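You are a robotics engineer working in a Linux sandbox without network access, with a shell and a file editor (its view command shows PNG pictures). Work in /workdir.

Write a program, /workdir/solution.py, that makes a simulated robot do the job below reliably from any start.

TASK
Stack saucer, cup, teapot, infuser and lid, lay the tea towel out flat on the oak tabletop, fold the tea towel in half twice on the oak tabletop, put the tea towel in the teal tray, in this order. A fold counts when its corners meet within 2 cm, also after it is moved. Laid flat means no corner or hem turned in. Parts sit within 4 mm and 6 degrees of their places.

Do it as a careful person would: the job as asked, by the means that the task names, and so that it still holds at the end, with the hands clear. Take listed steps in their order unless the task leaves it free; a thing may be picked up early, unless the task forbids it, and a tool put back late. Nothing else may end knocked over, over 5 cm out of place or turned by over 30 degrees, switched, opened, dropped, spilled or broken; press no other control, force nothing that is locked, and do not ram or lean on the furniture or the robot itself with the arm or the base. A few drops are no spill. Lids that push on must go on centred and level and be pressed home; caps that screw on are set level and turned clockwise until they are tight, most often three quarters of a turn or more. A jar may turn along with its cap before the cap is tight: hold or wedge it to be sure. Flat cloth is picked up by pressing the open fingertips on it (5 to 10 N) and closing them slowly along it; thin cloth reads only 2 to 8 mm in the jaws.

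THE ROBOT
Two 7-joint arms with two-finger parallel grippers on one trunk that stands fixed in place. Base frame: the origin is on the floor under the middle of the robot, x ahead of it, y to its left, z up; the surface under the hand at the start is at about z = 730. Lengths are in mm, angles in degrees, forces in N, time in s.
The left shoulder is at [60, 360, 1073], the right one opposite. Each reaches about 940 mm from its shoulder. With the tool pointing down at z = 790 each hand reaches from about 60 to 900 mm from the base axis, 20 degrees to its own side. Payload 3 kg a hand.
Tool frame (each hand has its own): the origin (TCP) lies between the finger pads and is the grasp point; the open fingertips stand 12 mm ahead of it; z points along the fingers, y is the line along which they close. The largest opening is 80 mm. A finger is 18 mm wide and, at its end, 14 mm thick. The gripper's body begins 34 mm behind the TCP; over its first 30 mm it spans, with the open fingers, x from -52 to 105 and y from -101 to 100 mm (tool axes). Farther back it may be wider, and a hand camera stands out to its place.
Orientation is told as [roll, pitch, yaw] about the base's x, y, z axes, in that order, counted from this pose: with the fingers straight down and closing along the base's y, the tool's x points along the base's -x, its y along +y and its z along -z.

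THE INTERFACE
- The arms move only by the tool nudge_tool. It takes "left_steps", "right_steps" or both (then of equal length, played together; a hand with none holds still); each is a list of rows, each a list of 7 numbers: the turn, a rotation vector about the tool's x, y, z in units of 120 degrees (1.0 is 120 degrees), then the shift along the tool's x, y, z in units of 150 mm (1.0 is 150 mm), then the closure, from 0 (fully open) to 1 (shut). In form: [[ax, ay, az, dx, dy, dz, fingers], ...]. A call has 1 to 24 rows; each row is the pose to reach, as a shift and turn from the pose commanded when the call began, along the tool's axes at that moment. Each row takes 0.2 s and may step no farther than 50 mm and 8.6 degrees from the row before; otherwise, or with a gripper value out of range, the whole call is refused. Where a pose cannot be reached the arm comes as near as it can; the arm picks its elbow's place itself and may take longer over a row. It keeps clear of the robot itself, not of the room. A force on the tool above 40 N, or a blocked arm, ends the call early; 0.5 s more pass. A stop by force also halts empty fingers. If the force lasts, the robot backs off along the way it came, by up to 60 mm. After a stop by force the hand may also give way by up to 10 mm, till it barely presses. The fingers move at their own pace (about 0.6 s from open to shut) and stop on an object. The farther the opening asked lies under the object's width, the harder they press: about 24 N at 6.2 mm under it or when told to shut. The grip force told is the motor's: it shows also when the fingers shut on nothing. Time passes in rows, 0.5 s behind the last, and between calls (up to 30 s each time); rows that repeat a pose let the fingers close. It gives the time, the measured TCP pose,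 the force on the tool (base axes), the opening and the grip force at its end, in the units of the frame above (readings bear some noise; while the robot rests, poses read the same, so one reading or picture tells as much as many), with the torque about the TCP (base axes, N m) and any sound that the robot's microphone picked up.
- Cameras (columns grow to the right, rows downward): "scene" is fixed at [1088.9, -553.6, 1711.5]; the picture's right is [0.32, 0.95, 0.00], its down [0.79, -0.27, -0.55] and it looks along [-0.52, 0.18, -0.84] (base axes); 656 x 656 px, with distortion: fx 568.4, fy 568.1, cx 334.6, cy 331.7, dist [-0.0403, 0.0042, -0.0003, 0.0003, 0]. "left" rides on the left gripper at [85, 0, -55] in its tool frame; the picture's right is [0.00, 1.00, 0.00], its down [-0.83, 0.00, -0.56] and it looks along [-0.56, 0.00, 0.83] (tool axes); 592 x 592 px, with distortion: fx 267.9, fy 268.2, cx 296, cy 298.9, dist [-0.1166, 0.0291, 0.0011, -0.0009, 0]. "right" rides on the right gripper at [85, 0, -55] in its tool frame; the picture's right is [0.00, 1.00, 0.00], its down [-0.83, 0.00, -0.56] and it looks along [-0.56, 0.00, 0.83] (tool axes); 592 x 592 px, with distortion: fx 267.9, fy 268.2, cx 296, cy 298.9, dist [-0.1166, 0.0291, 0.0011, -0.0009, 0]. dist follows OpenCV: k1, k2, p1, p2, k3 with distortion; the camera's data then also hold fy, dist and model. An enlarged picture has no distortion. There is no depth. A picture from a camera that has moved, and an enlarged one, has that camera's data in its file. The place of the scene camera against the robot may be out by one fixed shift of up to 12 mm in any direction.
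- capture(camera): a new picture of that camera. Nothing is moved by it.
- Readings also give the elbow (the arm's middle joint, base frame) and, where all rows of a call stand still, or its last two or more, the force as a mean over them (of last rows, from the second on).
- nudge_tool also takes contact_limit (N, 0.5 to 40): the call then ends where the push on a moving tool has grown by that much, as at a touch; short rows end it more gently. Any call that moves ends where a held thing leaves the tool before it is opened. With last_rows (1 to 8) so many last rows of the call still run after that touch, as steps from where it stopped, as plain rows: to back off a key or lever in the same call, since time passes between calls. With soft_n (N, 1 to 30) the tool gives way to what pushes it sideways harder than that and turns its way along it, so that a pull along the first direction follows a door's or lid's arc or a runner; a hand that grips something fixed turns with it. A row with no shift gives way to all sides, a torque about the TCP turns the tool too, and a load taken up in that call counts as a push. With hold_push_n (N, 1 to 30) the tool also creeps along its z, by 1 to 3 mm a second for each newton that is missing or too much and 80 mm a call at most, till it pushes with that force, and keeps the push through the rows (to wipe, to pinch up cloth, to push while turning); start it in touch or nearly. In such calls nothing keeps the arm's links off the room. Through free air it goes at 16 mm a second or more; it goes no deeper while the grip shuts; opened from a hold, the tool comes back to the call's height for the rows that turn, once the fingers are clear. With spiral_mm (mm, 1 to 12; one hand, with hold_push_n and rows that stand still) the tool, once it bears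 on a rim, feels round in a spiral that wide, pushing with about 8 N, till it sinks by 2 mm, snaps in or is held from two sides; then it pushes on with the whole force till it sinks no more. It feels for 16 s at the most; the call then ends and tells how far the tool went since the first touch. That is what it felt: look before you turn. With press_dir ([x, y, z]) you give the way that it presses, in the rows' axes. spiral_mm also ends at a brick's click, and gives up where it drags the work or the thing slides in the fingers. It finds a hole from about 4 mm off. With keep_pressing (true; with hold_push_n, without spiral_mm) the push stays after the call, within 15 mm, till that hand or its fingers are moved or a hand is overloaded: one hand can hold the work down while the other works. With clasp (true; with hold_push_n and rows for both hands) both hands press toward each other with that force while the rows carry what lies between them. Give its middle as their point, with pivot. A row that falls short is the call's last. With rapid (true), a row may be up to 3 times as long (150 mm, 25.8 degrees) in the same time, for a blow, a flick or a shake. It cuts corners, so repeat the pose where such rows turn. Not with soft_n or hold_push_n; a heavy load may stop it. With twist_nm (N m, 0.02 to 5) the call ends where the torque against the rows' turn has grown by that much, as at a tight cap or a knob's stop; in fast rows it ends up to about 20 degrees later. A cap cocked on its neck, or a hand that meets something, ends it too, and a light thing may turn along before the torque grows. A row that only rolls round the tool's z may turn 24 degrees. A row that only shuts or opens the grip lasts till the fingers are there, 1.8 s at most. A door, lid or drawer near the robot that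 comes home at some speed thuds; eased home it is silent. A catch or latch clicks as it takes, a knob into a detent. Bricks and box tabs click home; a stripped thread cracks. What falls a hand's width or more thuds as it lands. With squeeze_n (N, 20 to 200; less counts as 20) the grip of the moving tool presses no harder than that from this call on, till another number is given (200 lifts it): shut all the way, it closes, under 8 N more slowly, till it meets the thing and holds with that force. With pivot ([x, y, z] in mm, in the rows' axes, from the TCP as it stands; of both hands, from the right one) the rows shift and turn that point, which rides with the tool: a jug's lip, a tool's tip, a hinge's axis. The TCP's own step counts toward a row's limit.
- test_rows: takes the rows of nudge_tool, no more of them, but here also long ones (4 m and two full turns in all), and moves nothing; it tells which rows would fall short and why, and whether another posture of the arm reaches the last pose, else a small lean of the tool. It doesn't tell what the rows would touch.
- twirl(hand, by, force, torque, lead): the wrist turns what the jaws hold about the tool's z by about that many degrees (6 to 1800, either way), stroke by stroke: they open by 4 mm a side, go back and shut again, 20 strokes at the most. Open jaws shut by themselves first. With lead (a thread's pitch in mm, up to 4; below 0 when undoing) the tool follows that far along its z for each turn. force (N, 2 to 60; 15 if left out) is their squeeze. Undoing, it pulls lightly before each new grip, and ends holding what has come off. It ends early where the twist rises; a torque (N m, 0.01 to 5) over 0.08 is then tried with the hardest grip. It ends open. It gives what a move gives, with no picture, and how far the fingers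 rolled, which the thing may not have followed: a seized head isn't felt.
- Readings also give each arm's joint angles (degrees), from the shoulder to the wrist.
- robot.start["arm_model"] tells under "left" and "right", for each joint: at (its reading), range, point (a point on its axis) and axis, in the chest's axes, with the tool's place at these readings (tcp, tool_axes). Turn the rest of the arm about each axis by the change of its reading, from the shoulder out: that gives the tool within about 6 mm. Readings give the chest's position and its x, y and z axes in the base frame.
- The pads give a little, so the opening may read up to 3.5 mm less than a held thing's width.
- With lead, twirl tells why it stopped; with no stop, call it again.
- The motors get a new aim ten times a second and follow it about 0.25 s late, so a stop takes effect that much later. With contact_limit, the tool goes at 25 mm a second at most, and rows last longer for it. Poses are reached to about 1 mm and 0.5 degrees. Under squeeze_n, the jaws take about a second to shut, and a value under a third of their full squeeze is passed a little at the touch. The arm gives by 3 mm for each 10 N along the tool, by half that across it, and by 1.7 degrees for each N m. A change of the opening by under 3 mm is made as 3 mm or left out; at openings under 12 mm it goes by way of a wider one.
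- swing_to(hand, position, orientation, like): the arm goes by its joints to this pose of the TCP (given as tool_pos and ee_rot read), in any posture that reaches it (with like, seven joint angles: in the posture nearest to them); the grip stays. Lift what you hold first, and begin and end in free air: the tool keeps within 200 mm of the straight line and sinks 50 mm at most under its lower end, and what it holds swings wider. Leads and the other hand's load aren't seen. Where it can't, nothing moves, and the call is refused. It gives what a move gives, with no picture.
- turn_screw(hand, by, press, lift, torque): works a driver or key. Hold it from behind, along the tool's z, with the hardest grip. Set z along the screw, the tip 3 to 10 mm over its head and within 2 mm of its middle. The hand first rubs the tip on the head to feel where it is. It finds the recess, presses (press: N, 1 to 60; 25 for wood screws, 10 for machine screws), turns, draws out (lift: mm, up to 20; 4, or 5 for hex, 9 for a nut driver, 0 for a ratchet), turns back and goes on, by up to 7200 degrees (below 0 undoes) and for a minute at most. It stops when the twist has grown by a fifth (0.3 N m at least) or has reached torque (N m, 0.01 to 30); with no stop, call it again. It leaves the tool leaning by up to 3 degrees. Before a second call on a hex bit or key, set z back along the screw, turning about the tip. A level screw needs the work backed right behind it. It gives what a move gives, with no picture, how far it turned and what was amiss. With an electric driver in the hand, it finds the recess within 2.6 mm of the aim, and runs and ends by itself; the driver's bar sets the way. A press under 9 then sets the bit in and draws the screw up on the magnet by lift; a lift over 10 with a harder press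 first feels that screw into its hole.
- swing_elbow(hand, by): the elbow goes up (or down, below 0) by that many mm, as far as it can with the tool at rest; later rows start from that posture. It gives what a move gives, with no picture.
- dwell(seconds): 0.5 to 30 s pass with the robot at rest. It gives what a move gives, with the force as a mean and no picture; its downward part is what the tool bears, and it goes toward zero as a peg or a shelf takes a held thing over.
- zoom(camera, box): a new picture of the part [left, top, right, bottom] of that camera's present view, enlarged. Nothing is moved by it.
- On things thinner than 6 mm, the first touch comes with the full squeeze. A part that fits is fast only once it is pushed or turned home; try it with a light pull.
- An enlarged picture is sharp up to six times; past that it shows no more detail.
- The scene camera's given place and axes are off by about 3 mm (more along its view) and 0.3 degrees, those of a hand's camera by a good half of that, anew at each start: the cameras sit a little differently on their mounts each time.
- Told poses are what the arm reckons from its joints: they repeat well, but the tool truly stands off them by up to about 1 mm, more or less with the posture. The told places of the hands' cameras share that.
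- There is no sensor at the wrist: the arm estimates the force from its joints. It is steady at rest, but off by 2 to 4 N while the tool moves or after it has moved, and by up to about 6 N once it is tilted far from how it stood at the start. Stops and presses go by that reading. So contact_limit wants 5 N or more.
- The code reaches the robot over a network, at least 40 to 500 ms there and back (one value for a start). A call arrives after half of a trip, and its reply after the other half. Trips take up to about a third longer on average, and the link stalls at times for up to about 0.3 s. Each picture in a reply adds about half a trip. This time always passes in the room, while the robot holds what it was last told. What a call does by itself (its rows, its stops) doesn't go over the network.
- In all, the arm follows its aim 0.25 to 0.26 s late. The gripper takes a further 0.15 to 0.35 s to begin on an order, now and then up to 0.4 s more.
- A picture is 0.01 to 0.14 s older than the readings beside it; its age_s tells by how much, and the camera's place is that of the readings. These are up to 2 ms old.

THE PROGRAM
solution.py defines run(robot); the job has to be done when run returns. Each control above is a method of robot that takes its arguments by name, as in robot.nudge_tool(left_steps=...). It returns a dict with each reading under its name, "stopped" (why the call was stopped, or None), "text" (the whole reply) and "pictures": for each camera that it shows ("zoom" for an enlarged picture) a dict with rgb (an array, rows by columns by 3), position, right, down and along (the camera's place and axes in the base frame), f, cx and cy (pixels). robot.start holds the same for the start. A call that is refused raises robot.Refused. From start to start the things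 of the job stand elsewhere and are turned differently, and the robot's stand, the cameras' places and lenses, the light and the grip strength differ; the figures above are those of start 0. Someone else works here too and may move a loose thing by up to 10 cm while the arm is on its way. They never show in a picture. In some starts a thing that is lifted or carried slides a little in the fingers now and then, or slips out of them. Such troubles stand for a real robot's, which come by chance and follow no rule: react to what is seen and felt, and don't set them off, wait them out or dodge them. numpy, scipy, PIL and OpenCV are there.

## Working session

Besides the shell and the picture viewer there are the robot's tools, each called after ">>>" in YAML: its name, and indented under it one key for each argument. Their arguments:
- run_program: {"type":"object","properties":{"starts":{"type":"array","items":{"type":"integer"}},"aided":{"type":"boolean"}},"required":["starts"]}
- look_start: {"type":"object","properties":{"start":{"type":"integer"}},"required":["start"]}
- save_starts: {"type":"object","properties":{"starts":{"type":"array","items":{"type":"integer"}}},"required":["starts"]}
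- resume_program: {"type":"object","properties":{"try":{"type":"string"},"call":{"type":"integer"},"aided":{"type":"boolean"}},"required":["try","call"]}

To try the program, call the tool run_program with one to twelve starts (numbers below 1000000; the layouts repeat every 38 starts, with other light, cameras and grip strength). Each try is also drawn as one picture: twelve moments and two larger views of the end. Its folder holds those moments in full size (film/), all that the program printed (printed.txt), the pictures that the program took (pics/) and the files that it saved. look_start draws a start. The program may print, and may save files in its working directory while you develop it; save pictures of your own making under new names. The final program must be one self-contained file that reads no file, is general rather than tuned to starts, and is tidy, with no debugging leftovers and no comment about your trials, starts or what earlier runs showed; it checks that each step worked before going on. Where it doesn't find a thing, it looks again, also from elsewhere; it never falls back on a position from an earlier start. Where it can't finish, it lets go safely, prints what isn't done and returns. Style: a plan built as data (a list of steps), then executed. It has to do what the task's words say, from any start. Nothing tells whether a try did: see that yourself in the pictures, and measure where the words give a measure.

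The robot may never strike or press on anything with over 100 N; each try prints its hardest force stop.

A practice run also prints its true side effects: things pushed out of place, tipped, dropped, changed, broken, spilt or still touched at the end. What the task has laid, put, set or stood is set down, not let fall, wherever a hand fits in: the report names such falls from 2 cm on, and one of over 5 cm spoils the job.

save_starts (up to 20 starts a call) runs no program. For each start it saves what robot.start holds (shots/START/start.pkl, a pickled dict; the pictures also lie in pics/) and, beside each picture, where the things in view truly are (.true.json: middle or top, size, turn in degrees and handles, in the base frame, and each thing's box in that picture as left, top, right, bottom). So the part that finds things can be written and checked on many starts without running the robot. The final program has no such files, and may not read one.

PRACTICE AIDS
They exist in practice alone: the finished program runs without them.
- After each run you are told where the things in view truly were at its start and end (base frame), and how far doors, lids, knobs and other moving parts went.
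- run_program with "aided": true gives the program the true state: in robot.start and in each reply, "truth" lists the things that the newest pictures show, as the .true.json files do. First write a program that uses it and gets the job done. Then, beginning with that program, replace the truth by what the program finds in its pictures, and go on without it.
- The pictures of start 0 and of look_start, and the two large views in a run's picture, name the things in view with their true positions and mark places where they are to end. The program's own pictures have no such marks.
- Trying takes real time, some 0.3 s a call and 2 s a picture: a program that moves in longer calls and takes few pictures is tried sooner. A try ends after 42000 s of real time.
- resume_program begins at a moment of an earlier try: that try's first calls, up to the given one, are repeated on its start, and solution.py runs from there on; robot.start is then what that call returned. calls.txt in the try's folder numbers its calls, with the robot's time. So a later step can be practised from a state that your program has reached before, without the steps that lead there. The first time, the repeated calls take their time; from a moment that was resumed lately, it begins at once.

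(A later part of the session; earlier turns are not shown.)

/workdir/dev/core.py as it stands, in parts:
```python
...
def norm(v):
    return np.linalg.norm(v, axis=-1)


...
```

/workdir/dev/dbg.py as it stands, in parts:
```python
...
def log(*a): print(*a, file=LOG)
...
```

```bash
cd /workdir; cat > /tmp/th.py <<'E'
import re,glob,sys,pickle,os,numpy as np
from scipy.spatial.transform import Rotation as Ro
def load(d,n):
    x=pickle.load(open('%s/shots/%03d.pkl'%(d,n),'rb')); return np.array(x['truth']['tea towel']['own_corners'],float),x['reading']
for d in sorted(sum([glob.glob('/workdir/runs/%s_start*'%r) for r in sys.argv[1:]],[])):
    n=0; k=0; pr=None
    for l in open(d+'/log.txt'):
        if l.startswith('#'):
            n=int(l.split()[0][1:]); last=l
            if re.search(r'L\[1[3-6]\].*R\[1[3-6]\]',l) and ', 74' in l: press=l
        if l.startswith('   > STEP'): k=2 if 'again' in l else 1; cnt=0
        if l.startswith('   > ends'): C0=load(d,max(int(f[:3]) for f in os.listdir(d+'/shots') if f.endswith('pkl') and int(f[:3])<=n))[0]
        if k==2 and l.startswith('   > pinch'):
            H=[(m[1],np.array(eval(m[2])),Ro.from_euler('xyz',eval(m[3]),degrees=True).as_matrix()@[0,0,-1],float(m[4])) for m in re.finditer(r' ([LR])\[\d+\] (\[.*?\]) (\[.*?\]) F\[.*?\] w([\d.]+)',last)]
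            H.sort(key=lambda h:np.linalg.norm(h[1]-C0.mean(0))); e=H[1][1]-H[0][1]; e[2]=0; e/=np.linalg.norm(e); cnt+=1
            ins=sorted([(H[0][1]-(C0[a]+C0[b])/2)@e for a,b in ((0,1),(2,3))])
            print(d[-3:],n,'try',cnt,'open:',H[0][0],'w%.1f'%H[0][3],'lean%d'%np.degrees(np.arcsin(H[0][2]@e)),'inset',np.round(ins).astype(int),'z%.1f'%H[0][1][2],'| crease:',H[1][0],'w%.1f'%H[1][3],'lean%d'%np.degrees(np.arcsin(-H[1][2]@e)),'z%.1f'%H[1][1][2])
E
python /tmp/th.py 069 064
```

```text
533 259 try 1 open: R w2.2 lean20 inset [17 19] z756.1 | crease: L w3.7 lean-10 z755.0
533 403 try 1 open: R w4.0 lean20 inset [15 20] z748.8 | crease: L w3.7 lean0 z744.4
534 419 try 1 open: R w3.8 lean10 inset [14 19] z746.7 | crease: L w3.6 lean0 z743.0
539 358 try 1 open: R w4.3 lean10 inset [16 21] z747.4 | crease: L w4.0 lean10 z745.8
540 537 try 1 open: R w2.3 lean0 inset [12 16] z747.5 | crease: L w2.3 lean9 z745.5
542 235 try 1 open: R w3.9 lean9 inset [ 9 21] z746.3 | crease: L w3.6 lean0 z745.3
547 255 try 1 open: R w4.2 lean10 inset [18 21] z749.6 | crease: L w3.8 lean10 z746.2
564 300 try 1 open: L w3.5 lean20 inset [18 23] z757.9 | crease: R w4.5 lean0 z746.3
571 264 try 1 open: L w7.3 lean0 inset [ 9 16] z745.2 | crease: R w2.1 lean10 z748.5
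571 294 try 2 open: L w4.7 lean0 inset [14 18] z753.7 | crease: R w2.4 lean9 z755.9
571 324 try 3 open: L w6.2 lean8 inset [11 13] z758.2 | crease: R w3.0 lean10 z758.3
571 767 try 1 open: L w7.0 lean0 inset [11 16] z745.5 | crease: R w2.3 lean9 z748.9
571 797 try 2 open: L w5.1 lean0 inset [16 19] z753.3 | crease: R w2.1 lean10 z755.7
571 827 try 3 open: L w4.5 lean8 inset [ 9 17] z746.2 | crease: R w2.5 lean10 z750.6
573 376 try 1 open: R w4.1 lean9 inset [ 9 18] z748.9 | crease: L w4.6 lean10 z745.6
573 604 try 1 open: R w2.2 lean10 inset [12 19] z754.2 | crease: L w2.8 lean9 z753.6
573 633 try 2 open: R w2.3 lean10 inset [14 18] z757.5 | crease: L w3.1 lean9 z756.8
573 662 try 3 open: R w3.5 lean9 inset [17 20] z758.7 | crease: L w3.0 lean8 z757.7
573 828 try 1 open: R w2.3 lean10 inset [14 19] z755.4 | crease: L w3.8 lean9 z754.4
573 858 try 2 open: R w2.6 lean9 inset [15 19] z749.2 | crease: L w4.6 lean10 z745.3
577 307 try 1 open: L w3.4 lean9 inset [14 18] z747.1 | crease: R w4.6 lean9 z748.2
577 537 try 1 open: R w5.3 lean9 inset [15 20] z747.9 | crease: L w4.6 lean0 z744.6
577 743 try 1 open: L w3.8 lean10 inset [15 18] z747.8 | crease: R w4.6 lean9 z748.0
578 648 try 1 open: R w2.4 lean0 inset [ 7 12] z753.5 | crease: L w2.8 lean10 z755.3
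578 678 try 2 open: R w0.0 lean0 inset [ 8 13] z755.0 | crease: L w2.2 lean10 z756.4
578 710 try 3 open: R w0.0 lean9 inset [7 9] z758.2 | crease: L w1.6 lean9 z757.1
579 262 try 1 open: R w3.4 lean9 inset [11 18] z748.1 | crease: L w3.8 lean0 z745.5
579 588 try 1 open: R w2.3 lean10 inset [12 21] z754.9 | crease: L w3.0 lean0 z753.5
579 615 try 2 open: R w2.3 lean10 inset [15 23] z755.0 | crease: L w3.8 lean0 z753.8
579 643 try 3 open: R w2.3 lean10 inset [16 22] z755.7 | crease: L w3.8 lean0 z754.7
579 793 try 1 open: R w2.3 lean10 inset [15 22] z754.4 | crease: L w3.0 lean0 z753.3
579 822 try 2 open: R w2.3 lean9 inset [18 26] z757.2 | crease: L w2.7 lean0 z755.6
579 850 try 3 open: R w3.8 lean10 inset [19 23] z758.7 | crease: L w6.1 lean0 z756.3
582 421 try 1 open: R w2.7 lean0 inset [16 21] z751.6 | crease: L w2.7 lean9 z753.1
582 450 try 2 open: R w2.3 lean0 inset [11 17] z753.7 | crease: L w10.5 lean10 z754.8
582 478 try 3 open: R w13.3 lean9 inset [13 17] z747.2 | crease: L w11.3 lean0 z745.3
582 664 try 1 open: R w4.3 lean10 inset [13 19] z753.0 | crease: L w3.9 lean0 z751.4
596 506 try 1 open: R w2.3 lean0 inset [13 18] z749.6 | crease: L w3.5 lean9 z746.0
596 536 try 2 open: R w3.1 lean10 inset [15 18] z750.1 | crease: L w5.5 lean9 z746.0
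596 848 try 1 open: R w3.1 lean0 inset [16 23] z748.0 | crease: L w3.5 lean9 z745.4
```

```bash
cd /workdir; wc -l dev/*.py | tail -40; cat dev/core.py
```

```text
    60 dev/lib0.py
    11 dev/m1.py
    21 dev/m2.py
    54 dev/main.py
    95 dev/mock.py
    10 dev/mont.py
    30 dev/p1.py
     9 dev/p10.py
    10 dev/p11.py
    14 dev/p12.py
    16 dev/p13.py
     8 dev/p14.py
     9 dev/p15.py
    23 dev/p2.py
    25 dev/p3.py
    10 dev/p4.py
     9 dev/p5.py
    18 dev/p6.py
    18 dev/p7.py
     9 dev/p8.py
    16 dev/p9.py
    25 dev/plan1.py
    11 dev/plan2.py
     9 dev/plan3.py
    23 dev/poses.py
    11 dev/show.py
   128 dev/sight.py
   261 dev/stack.py
    22 dev/summ.py
    17 dev/summ2.py
   192 dev/tea.py
    25 dev/top.py
   538 dev/towel.py
   410 dev/towel_061.py
    82 dev/towel_oldfold.py
    18 dev/tv.py
    49 dev/x27.py
    60 dev/x28.py
    58 dev/x29.py
  5662 total
import re
import time
from contextlib import suppress
from dataclasses import dataclass, replace
from functools import partial
from itertools import combinations, product

import cv2
import numpy as np
from scipy import ndimage, optimize
from scipy.spatial.transform import Rotation

HANDS = ("left", "right")
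TABLE_Z = 730.0
UP = np.array([0.0, 0.0, 1.0])
TOOL_DOWN = np.diag([-1.0, 1.0, -1.0])
SHOULDER = {"left": np.array([60.0, 360.0, 1073.0]), "right": np.array([60.0, -360.0, 1073.0])}
CAMERA_AT = np.array([85.0, 0.0, -55.0])
CAMERA_AXES = np.array([[0.0, 1.0, 0.0], [-0.8281, 0.0, -0.5606], [-0.5606, 0.0, 0.8281]])
TIP = 12.0
OPEN = 80.0
HAND_BODY = np.array([(x, y, z) for x in (-35, 35) for y in (-101, -50, 0, 50, 101) for z in (-34, -100)]
                     + [(x, y, z) for x in (-52, 70, 105) for y in (-22, 22) for z in (-34, -85)]
                     + [(55 * np.cos(a), 55 * np.sin(a), z) for a in np.arange(8) * np.pi / 4 for z in (-140, -210)])
BALLS = np.array([50.0, 50.0, 42.0, 55.0, 62.0, 65.0, 60.0, 60.0, 65.0, 70.0, 105.0])
WRIST, ELBOW = 5, 8
LEANS = np.array(sorted(np.arange(-36.0, 66.0, 4.0), key=abs))
IMPOSSIBLE = 1e4


# ---------------------------------------------------------------- geometry

def norm(v):
    return np.linalg.norm(v, axis=-1)


def unit(v):
    v = np.asarray(v, float)
    return v / np.maximum(norm(v), 1e-9)[..., None]


def wrap(angle, period=360.0):
    return (angle + period / 2) % period - period / 2


def heading(v):
    return np.degrees(np.arctan2(v[..., 1], v[..., 0]))


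def bearing(angle):
    angle = np.radians(angle)
    return np.stack([np.cos(angle), np.sin(angle), 0.0 * angle], -1)


def lacking(value, wanted, scale=10.0):
    """A cost that grows as a value falls short of what is wanted."""
    return (np.maximum(wanted - value, 0.0) / scale) ** 2


def ramp(x, low, high):
    return np.clip((x - low) / (high - low), 0.0, 1.0)


def at_height(p, z):
    return np.asarray(p, float) * [1.0, 1.0, 0.0] + UP * z


def turn(axis, angle):
    x, y, z = unit(axis)
    cross = np.array([[0.0, -z, y], [z, 0.0, -x], [-y, x, 0.0]])
    return np.eye(3) + np.sin(np.radians(angle)) * cross + (1 - np.cos(np.radians(angle))) * cross @ cross


def tipped(axis):
    """The shortest turn that takes the vertical to this axis."""
    return turn((-axis[1], axis[0], 0.0), np.degrees(np.arccos(np.clip(axis[2], -1, 1))))


def angle_between(a, b):
    return float(np.degrees(Rotation.from_matrix(a.T @ b).magnitude()))


def tool_axes(yaw, lean=0.0, toward=None):
    """Fingers down at this yaw, then leant so that they point toward the given heading."""
    toward = yaw if toward is None else toward
    return turn(bearing(toward - 90), lean) @ turn(UP, yaw) @ TOOL_DOWN


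def yaw_of(axes):
    """The yaw that tool_axes was given for these axes."""
    return heading(tipped(-axes[:, 2]).T @ axes[:, 1]) - 90.0


def other(hand):
    return "left" if hand == "right" else "right"


def azimuth(hand, p):
    return heading(p - SHOULDER[hand])


def wrist_roll(hand, p, yaw):
    """How far the last joint stands from the middle of its range at this yaw (it ends at 164)."""
    return wrap(yaw - azimuth(hand, p) - (45.0 if hand == "right" else -45.0))


def wrist_centre(hand, p, pointing):
    """Where the arm's wrist is when the fingers point this way at p."""
    forearm = unit(bearing(azimuth(hand, p - 207.0 * pointing)) - 0.3 * UP)
    return p - 207.0 * pointing - 88.0 * unit(forearm - pointing * np.sum(forearm * pointing, -1, keepdims=True))


def spare_reach(hand, p, pointing=-UP):
    """How far the arm is from being fully stretched or fully bent."""
    distance = norm(wrist_centre(hand, p, pointing) - SHOULDER[hand])
    return np.minimum(distance - 228.0, 712.0 - distance)


def strain(hand, p, axes):
    """A cost that grows as a pose nears the limits of the arm and is huge beyond them."""
    spare = (spare_reach(hand, p, axes[:, 2]) / 40.0, (160.0 - abs(wrist_roll(hand, p, yaw_of(axes)))) / 30.0)
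    return sum(30.0 * lacking(x, 1.0, 1.0) + (x < 0) * IMPOSSIBLE for x in spare)


def pointing_for_reach(hand, p, aside=0.0):
    """The way the tool points at p with the least lean along the arm, and whether it reaches at all."""
    p, leans = p[..., None, :], np.radians(LEANS)[:, None]
    pointings = unit(bearing(azimuth(hand, p)) * np.sin(leans) - UP * np.cos(leans) + (aside * np.ones(3))[..., None, :])
    spare = np.minimum(spare_reach(hand, p, pointings), 10.0)
    return np.take_along_axis(pointings, np.argmax(spare, -1)[..., None, None], -2)[..., 0, :], spare.max(-1) > 5.0


def leant_for_reach(hand, p, yaw, aside=0.0):
    return tipped(-pointing_for_reach(hand, p, aside)[0]) @ tool_axes(yaw)


def tool_sides(pointing, yaw):
    """The ways from a tool's axis to its camera and along which it closes."""
    across = unit(np.cross(bearing(yaw), pointing))
    return np.cross(across, pointing), across


def arm_balls(hand, p, pointing, yaw):
    """The middles of balls, with the radii BALLS, that cover the arm from the gripper to the shoulder.

    The wrist's housing stands out to the arm's left.
    """
    shoulder, wrist = SHOULDER[hand], wrist_centre(hand, p, pointing)
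    outward, distance = unit(wrist - shoulder), np.clip(norm(wrist - shoulder), 100.0, 718.0)[..., None]
    along = (326.0 ** 2 - 393.0 ** 2 + distance ** 2) / (2 * distance)
    elbow = shoulder + outward * along + unit(UP - outward * outward[..., 2:]) * np.sqrt(326.0 ** 2 - along ** 2)
    body, (camera, across) = p - 66.0 * pointing, tool_sides(pointing, yaw)
    forearm = np.linspace(wrist + 25.0 * unit(np.cross(UP, outward)), elbow, 4)
    return np.stack(np.broadcast_arrays(body - 62.0 * across, body + 62.0 * across, body + 70.0 * camera, p - 130.0 * pointing,
                                        p - 207.0 * pointing, *forearm, (elbow + shoulder) / 2, shoulder), -2)


def wrist_bend(hand, p, axes):
    """How far the tool is bent down from the forearm's axis. Bent up, the wrist may flip over on its way back."""
    balls, outward = posed_balls(hand, p, axes), bearing(azimuth(hand, p))
    forearm, tool = (np.degrees(np.arctan2(v @ outward, -v[2])) for v in (balls[WRIST] - balls[ELBOW], axes[:, 2]))
    return forearm - tool - 12.0


def posed_balls(hand, p, axes):
    return arm_balls(hand, p, axes[:, 2], yaw_of(axes))


def arm_gap(first, second):
    """How far the balls of two arms stay apart; a single point stands for a shoulder."""
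    radii = BALLS[:, None] + BALLS[-second.shape[-2]:]
    return (norm(first[..., :, None, :] - second[..., None, :, :]) - radii).min((-1, -2))


def crowding(first, second):
    """A cost that grows as the two arms near each other."""
    gap = arm_gap(first, second)
    return lacking(gap, 100.0, 12.0) + lacking(gap, 40.0, 3.0) + (gap < 5.0) * IMPOSSIBLE


def column_cost(balls):
    """A cost that grows as a hand nears the columns that the arms stand on."""
    hand = balls[..., :5, :]
    room = np.min([norm((hand - top)[..., :2]) - BALLS[:5] for top in SHOULDER.values()], 0)
    return lacking(np.maximum(room, hand[..., 2] - 1050.0).min(-1), 125.0, 3.0)


def hand_points(p, axes, gap):
    """Points on the outside of the fingers, the gripper, its camera and the wrist."""
    fingers = [(x, side * (gap / 2 + y), z) for x in (-9, 9) for side in (-1, 1)
               for y, z in ((0, TIP), (14, TIP), (22, -15))]
    return p + np.vstack([fingers, HAND_BODY]) @ axes.T


# ---------------------------------------------------------------- cameras

class View:
    """A picture with its camera model. A hand's camera is given the opening of its fingers.

    tones holds redness, yellowness and brightness, all logarithmic so that shade changes only the last.
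    """

    def __init__(self, picture, gap=None):
        self.rgb = np.asarray(picture["rgb"])
        self.origin = np.asarray(picture["position"], float)
        self.axes = np.array([picture["right"], picture["down"], picture["along"]], float)
        self.focal = np.array([picture["f"], picture.get("fy") or picture["f"]], float)
        self.centre = np.array([picture["cx"], picture["cy"]], float)
        dist = picture.get("dist")
        self.dist = np.zeros(5) if dist is None else np.asarray(dist, float)
        self.gap = gap
        r, g, b = np.moveaxis(np.log(cv2.GaussianBlur(self.rgb.astype(np.float32), (0, 0), 0.7) + 4.0), -1, 0)
        self.tones = np.stack([r - g, g - b, (r + g + b) / 3], -1)

    def distort(self, xy):
        k1, k2, p1, p2, k3 = self.dist
        x, y = xy[..., 0], xy[..., 1]
        r2 = np.minimum(x * x + y * y, 6.0)
        k = 1 + r2 * (k1 + r2 * (k2 + r2 * k3))
        return np.stack([x * k + 2 * p1 * x * y + p2 * (r2 + 2 * x * x),
                         y * k + p1 * (r2 + 2 * y * y) + 2 * p2 * x * y], -1)

    def slopes(self, points):
        local = (np.asarray(points, float) - self.origin) @ self.axes.T
        return local[..., :2] / np.maximum(local[..., 2:], 1e-3)

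    def project(self, points):
        return self.distort(self.slopes(points)) * self.focal + self.centre

    def sample(self, image, points):
        """The image's values at these points, and which of them lie in the picture clear of the hand."""
        xy = self.slopes(points)
        pixels = self.distort(xy) * self.focal + self.centre
        seen = np.all((pixels >= 1) & (pixels <= np.array(self.rgb.shape[1::-1]) - 2), -1)
        if self.gap is not None:
            across, down = np.abs(xy[..., 0]), xy[..., 1]
            beside = across * (100.0 - 45.0 * np.clip(down - 0.3, 0, 1)) - self.gap / 2
            seen &= (down < 0.2) | ((down < 0.72) & ((beside < -3.0) | (beside > 22.0 + 45.0 * (down - 0.2))))
        flat = np.clip(pixels, -9, 9999).reshape(-1, 2).astype(np.float32)
        padded = np.resize(flat, (len(flat) // 1024 + 1, 1024, 2))
        values = cv2.remap(image, padded, None, cv2.INTER_LINEAR, borderMode=cv2.BORDER_REPLICATE)
        return values.reshape(-1, *image.shape[2:])[:len(flat)].reshape(seen.shape + image.shape[2:]), seen


# ---------------------------------------------------------------- motion

class Rig:
    """The robot, driven by absolute poses in the base frame."""

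    def __init__(self, robot):
        self.robot = robot
        self.reading = robot.start
        self.aim = {hand: self.pose(hand) for hand in HANDS}
        self.gap = {hand: self.width(hand) if self.width(hand) > 10 else 0.0 for hand in HANDS}
        self.cast = {}

    def call(self, control, **arguments):
        reply = getattr(self.robot, control)(**arguments)
        if "left_tool_pos" in reply:
            self.reading = reply
        return reply

    def pose(self, hand):
        rotation = Rotation.from_euler("xyz", self.reading[hand + "_ee_rot"], degrees=True)
        return np.array(self.reading[hand + "_tool_pos"], float), rotation.as_matrix() @ TOOL_DOWN

    def width(self, hand):
        return float(self.reading[hand + "_width"])

    def force(self, hand):
        return np.array(self.reading.get(hand + "_mean force", self.reading[hand + "_wrist_force"]), float)

    def view(self, camera, picture):
        view = View(picture, self.width(camera) if camera in HANDS else None)
        view.tones -= self.cast.get(camera, 0.0)
        return view

    def capture(self, camera):
        return self.view(camera, self.call("capture", camera=camera)["pictures"][camera])

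    def zoom(self, hand, point, radius):
        """An enlarged picture of the hand's camera that shows so many mm round a point."""
        p, axes = self.pose(hand)
        lens = View(self.robot.start["pictures"][hand])
        local = CAMERA_AXES @ (axes.T @ (point - p) - CAMERA_AT)
        half = float(np.clip(lens.focal[0] * radius * norm(local) / local[2] ** 2, 50, 290))
        middle = np.clip(lens.distort(local[:2] / local[2]) * lens.focal + lens.centre, half, lens.rgb.shape[0] - half)
        box = [int(x) for x in (*(middle - half), *(middle + half))]
        return self.view(hand, self.call("zoom", camera=hand, box=box)["pictures"]["zoom"])

    def samples(self, legs, step, swing):
        """Cuts legs ({hand: (position, axes, gap)}, None = as before) into rows that the arms may take."""
        hands = [hand for hand in HANDS if any(hand in leg for leg in legs)]
        now = {hand: (*self.aim[hand], self.gap[hand]) for hand in hands}
        rows = []
        for leg in legs:
            goal = {}
            for hand in hands:
                wanted = tuple(leg.get(hand, ())) + (None,) * 3
                goal[hand] = tuple(old if new is None else new for old, new in zip(now[hand], wanted))
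            count = leg.get("rows", 1)
            for hand in hands:
                count = max(count, norm(goal[hand][0] - now[hand][0]) / step,
                            angle_between(now[hand][1], goal[hand][1]) / swing)
            count = int(np.ceil(count - 0.01))
            for share in np.arange(1, count + 1) / max(count, 1):
                row = {}
                for hand in hands:
                    (p, axes, gap), (q, goal_axes, goal_gap) = now[hand], goal[hand]
                    spin = Rotation.from_matrix(axes.T @ goal_axes).as_rotvec()
                    row[hand] = (p + (q - p) * share, axes @ Rotation.from_rotvec(spin * share).as_matrix(),
                                 gap + (goal_gap - gap) * share)
                rows.append(row)
            now = goal
        return rows

    def steps(self, hand, rows):
        """A hand's rows as the robot takes them, with turns that go on past half a round."""
        (origin, base), spin, steps = self.aim[hand], np.zeros(3), []
        for p, axes, gap in (row[hand] for row in rows):
            short = Rotation.from_matrix(base.T @ axes).as_rotvec(degrees=True)
            spin = min(short, short - 360.0 * unit(short), key=lambda option: norm(option - spin))
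            closure = np.clip(round(1 - gap / OPEN, 6), 0, 1)
            steps.append([float(v) for v in (*spin / 120.0, *base.T @ (p - origin) / 150.0, closure)])
        return steps

    def near(self, row, slack):
        """Whether the hands stand within so many mm of a row's poses, and a third as many degrees."""
        return all(norm(self.pose(hand)[0] - p) < slack and angle_between(self.pose(hand)[1], axes) < slack / 3.0
                   for hand, (p, axes, _) in row.items())

    def play(self, legs, step=48.0, swing=8.4, persist=0, slack=15.0, **options):
        """Runs the legs and tells whether the hands got to their end.

        A call ends early where soft cloth shifts in the fingers as if it were lost, or where a row falls a little
        short; persist goes on so many times.
        """
        rows = self.samples(legs, step, swing)
        while rows:
            part, rows = rows[:21], rows[21:]
            reply = self.call("nudge_tool", **{hand + "_steps": self.steps(hand, part) for hand in part[0]}, **options)
            lost = re.search(r"row (\d+).*left the tool", reply["stopped"] or "")
            short = re.search(r"as far as the arm can: row (\d+)", reply["text"])
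            exact = self.near(part[-1], 15.0) and not (reply["stopped"] or short or "hold_push_n" in options)
            for hand, (p, axes, gap) in part[-1].items():
                self.aim[hand], self.gap[hand] = (p, axes) if exact else self.pose(hand), gap
            if reply["stopped"] or not self.near(part[-1], slack):
                done = min(int((lost or short or (0, 1))[1]), len(part))
                if not (persist and (lost or short and not reply["stopped"] and self.near(part[done - 1], 30.0))):
                    return False
                rows, persist = self.samples(part[done - bool(lost):] + rows, step, swing), persist - 1
        return True

    def shortfall(self, legs):
        """How badly the arms would miss these legs: the mm by which one row falls short, thrice unless it is the last."""
        gaps = [arm_gap(*(posed_balls(hand, *row.get(hand, self.aim[hand])[:2]) for hand in HANDS))
                for row in [{}] + self.samples(legs, 60.0, 30.0)]
        if min(gaps) < min(-5.0, gaps[0] - 3.0):
            return np.inf
        rows = self.samples(legs, 1500.0, 200.0)[:24]
        reply = self.call("test_rows", **{hand + "_steps": self.steps(hand, rows) for hand in rows[0]})
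        misses = [re.match(r"row (\d+) .*?short by ([\d.]+)", str(reply[key])) for key in reply if "would fall short" in key]
        return sum((float(miss[2]) + 1.0) * (1 if int(miss[1]) == len(rows) else 3) if miss else np.inf for miss in misses)

    def can(self, legs):
        return self.shortfall(legs) == 0

    def swing(self, hand, p, axes, posture):
        """Goes by the joints to a pose in free air, in the posture nearest to the given one, if there is a way."""
        orientation = Rotation.from_matrix(axes @ TOOL_DOWN).as_euler("xyz", degrees=True)
        try:
            self.call("swing_to", hand=hand, position=p.tolist(), orientation=orientation.tolist(), like=posture)
        except self.robot.Refused:
            return
        self.aim[hand] = self.pose(hand)

    def twisted(self, hand):
        """Whether the upper arm has turned so far about itself that the elbow can't be counted on to stay up."""
        return abs(self.reading[hand + "_joint angles"][2]) > 60.0

    def unflip(self, hand):
        """Turns a wrist back that has flipped over, rising as it does so."""
        joints, (p, axes) = list(self.reading[hand + "_joint angles"]), self.aim[hand]
        if abs(joints[4]) > 110.0 and joints[5] < 0.0:
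            joints[4:6], p = (0.0, 60.0), at_height(p, max(p[2], TABLE_Z + 330.0))
            self.swing(hand, p, leant_for_reach(hand, p, yaw_of(axes)), joints)

    def raise_elbows(self, *hands):
        """Brings elbows that have drifted sideways back up, where the plans expect them."""
        for hand in hands:
            if norm(self.reading[hand + "_elbow"] - posed_balls(hand, *self.aim[hand])[ELBOW]) > 45.0:
                self.call("swing_elbow", hand=hand, by=120.0)

    def settle(self, *hands):
        """Lets the hands come to rest and counts further steps from where they truly are."""
        self.play([{hand: () for hand in hands}])
        for hand in hands:
            self.aim[hand] = self.pose(hand)

    def route(self, hand, start, goal, gap=None, parts=4):
        """Poses from start to goal that keep off the shoulder and turn the wrist the way its joint allows."""
        ends = [(norm(p[:2] - SHOULDER[hand][:2]), azimuth(hand, p), p[2], wrist_roll(hand, p, yaw_of(axes)),
                 *axes[:, 2]) for p, axes in (start, goal)]
        poses = []
        for radius, angle, z, roll, *pointing in np.linspace(*np.array(ends), parts + 1)[1:-1]:
            p = at_height(SHOULDER[hand] + bearing(angle) * radius, z)
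            yaw = roll - wrist_roll(hand, p, 0.0)
            axes = tipped(-unit(pointing)) @ tool_axes(yaw)
            poses.append((p, axes if spare_reach(hand, p, axes[:, 2]) > 4.0 else leant_for_reach(hand, p, yaw), gap))
        return poses + [(*goal, gap)]

    def move(self, hand, *poses, **options):
        return self.play([{hand: pose} for pose in poses], **options)
```

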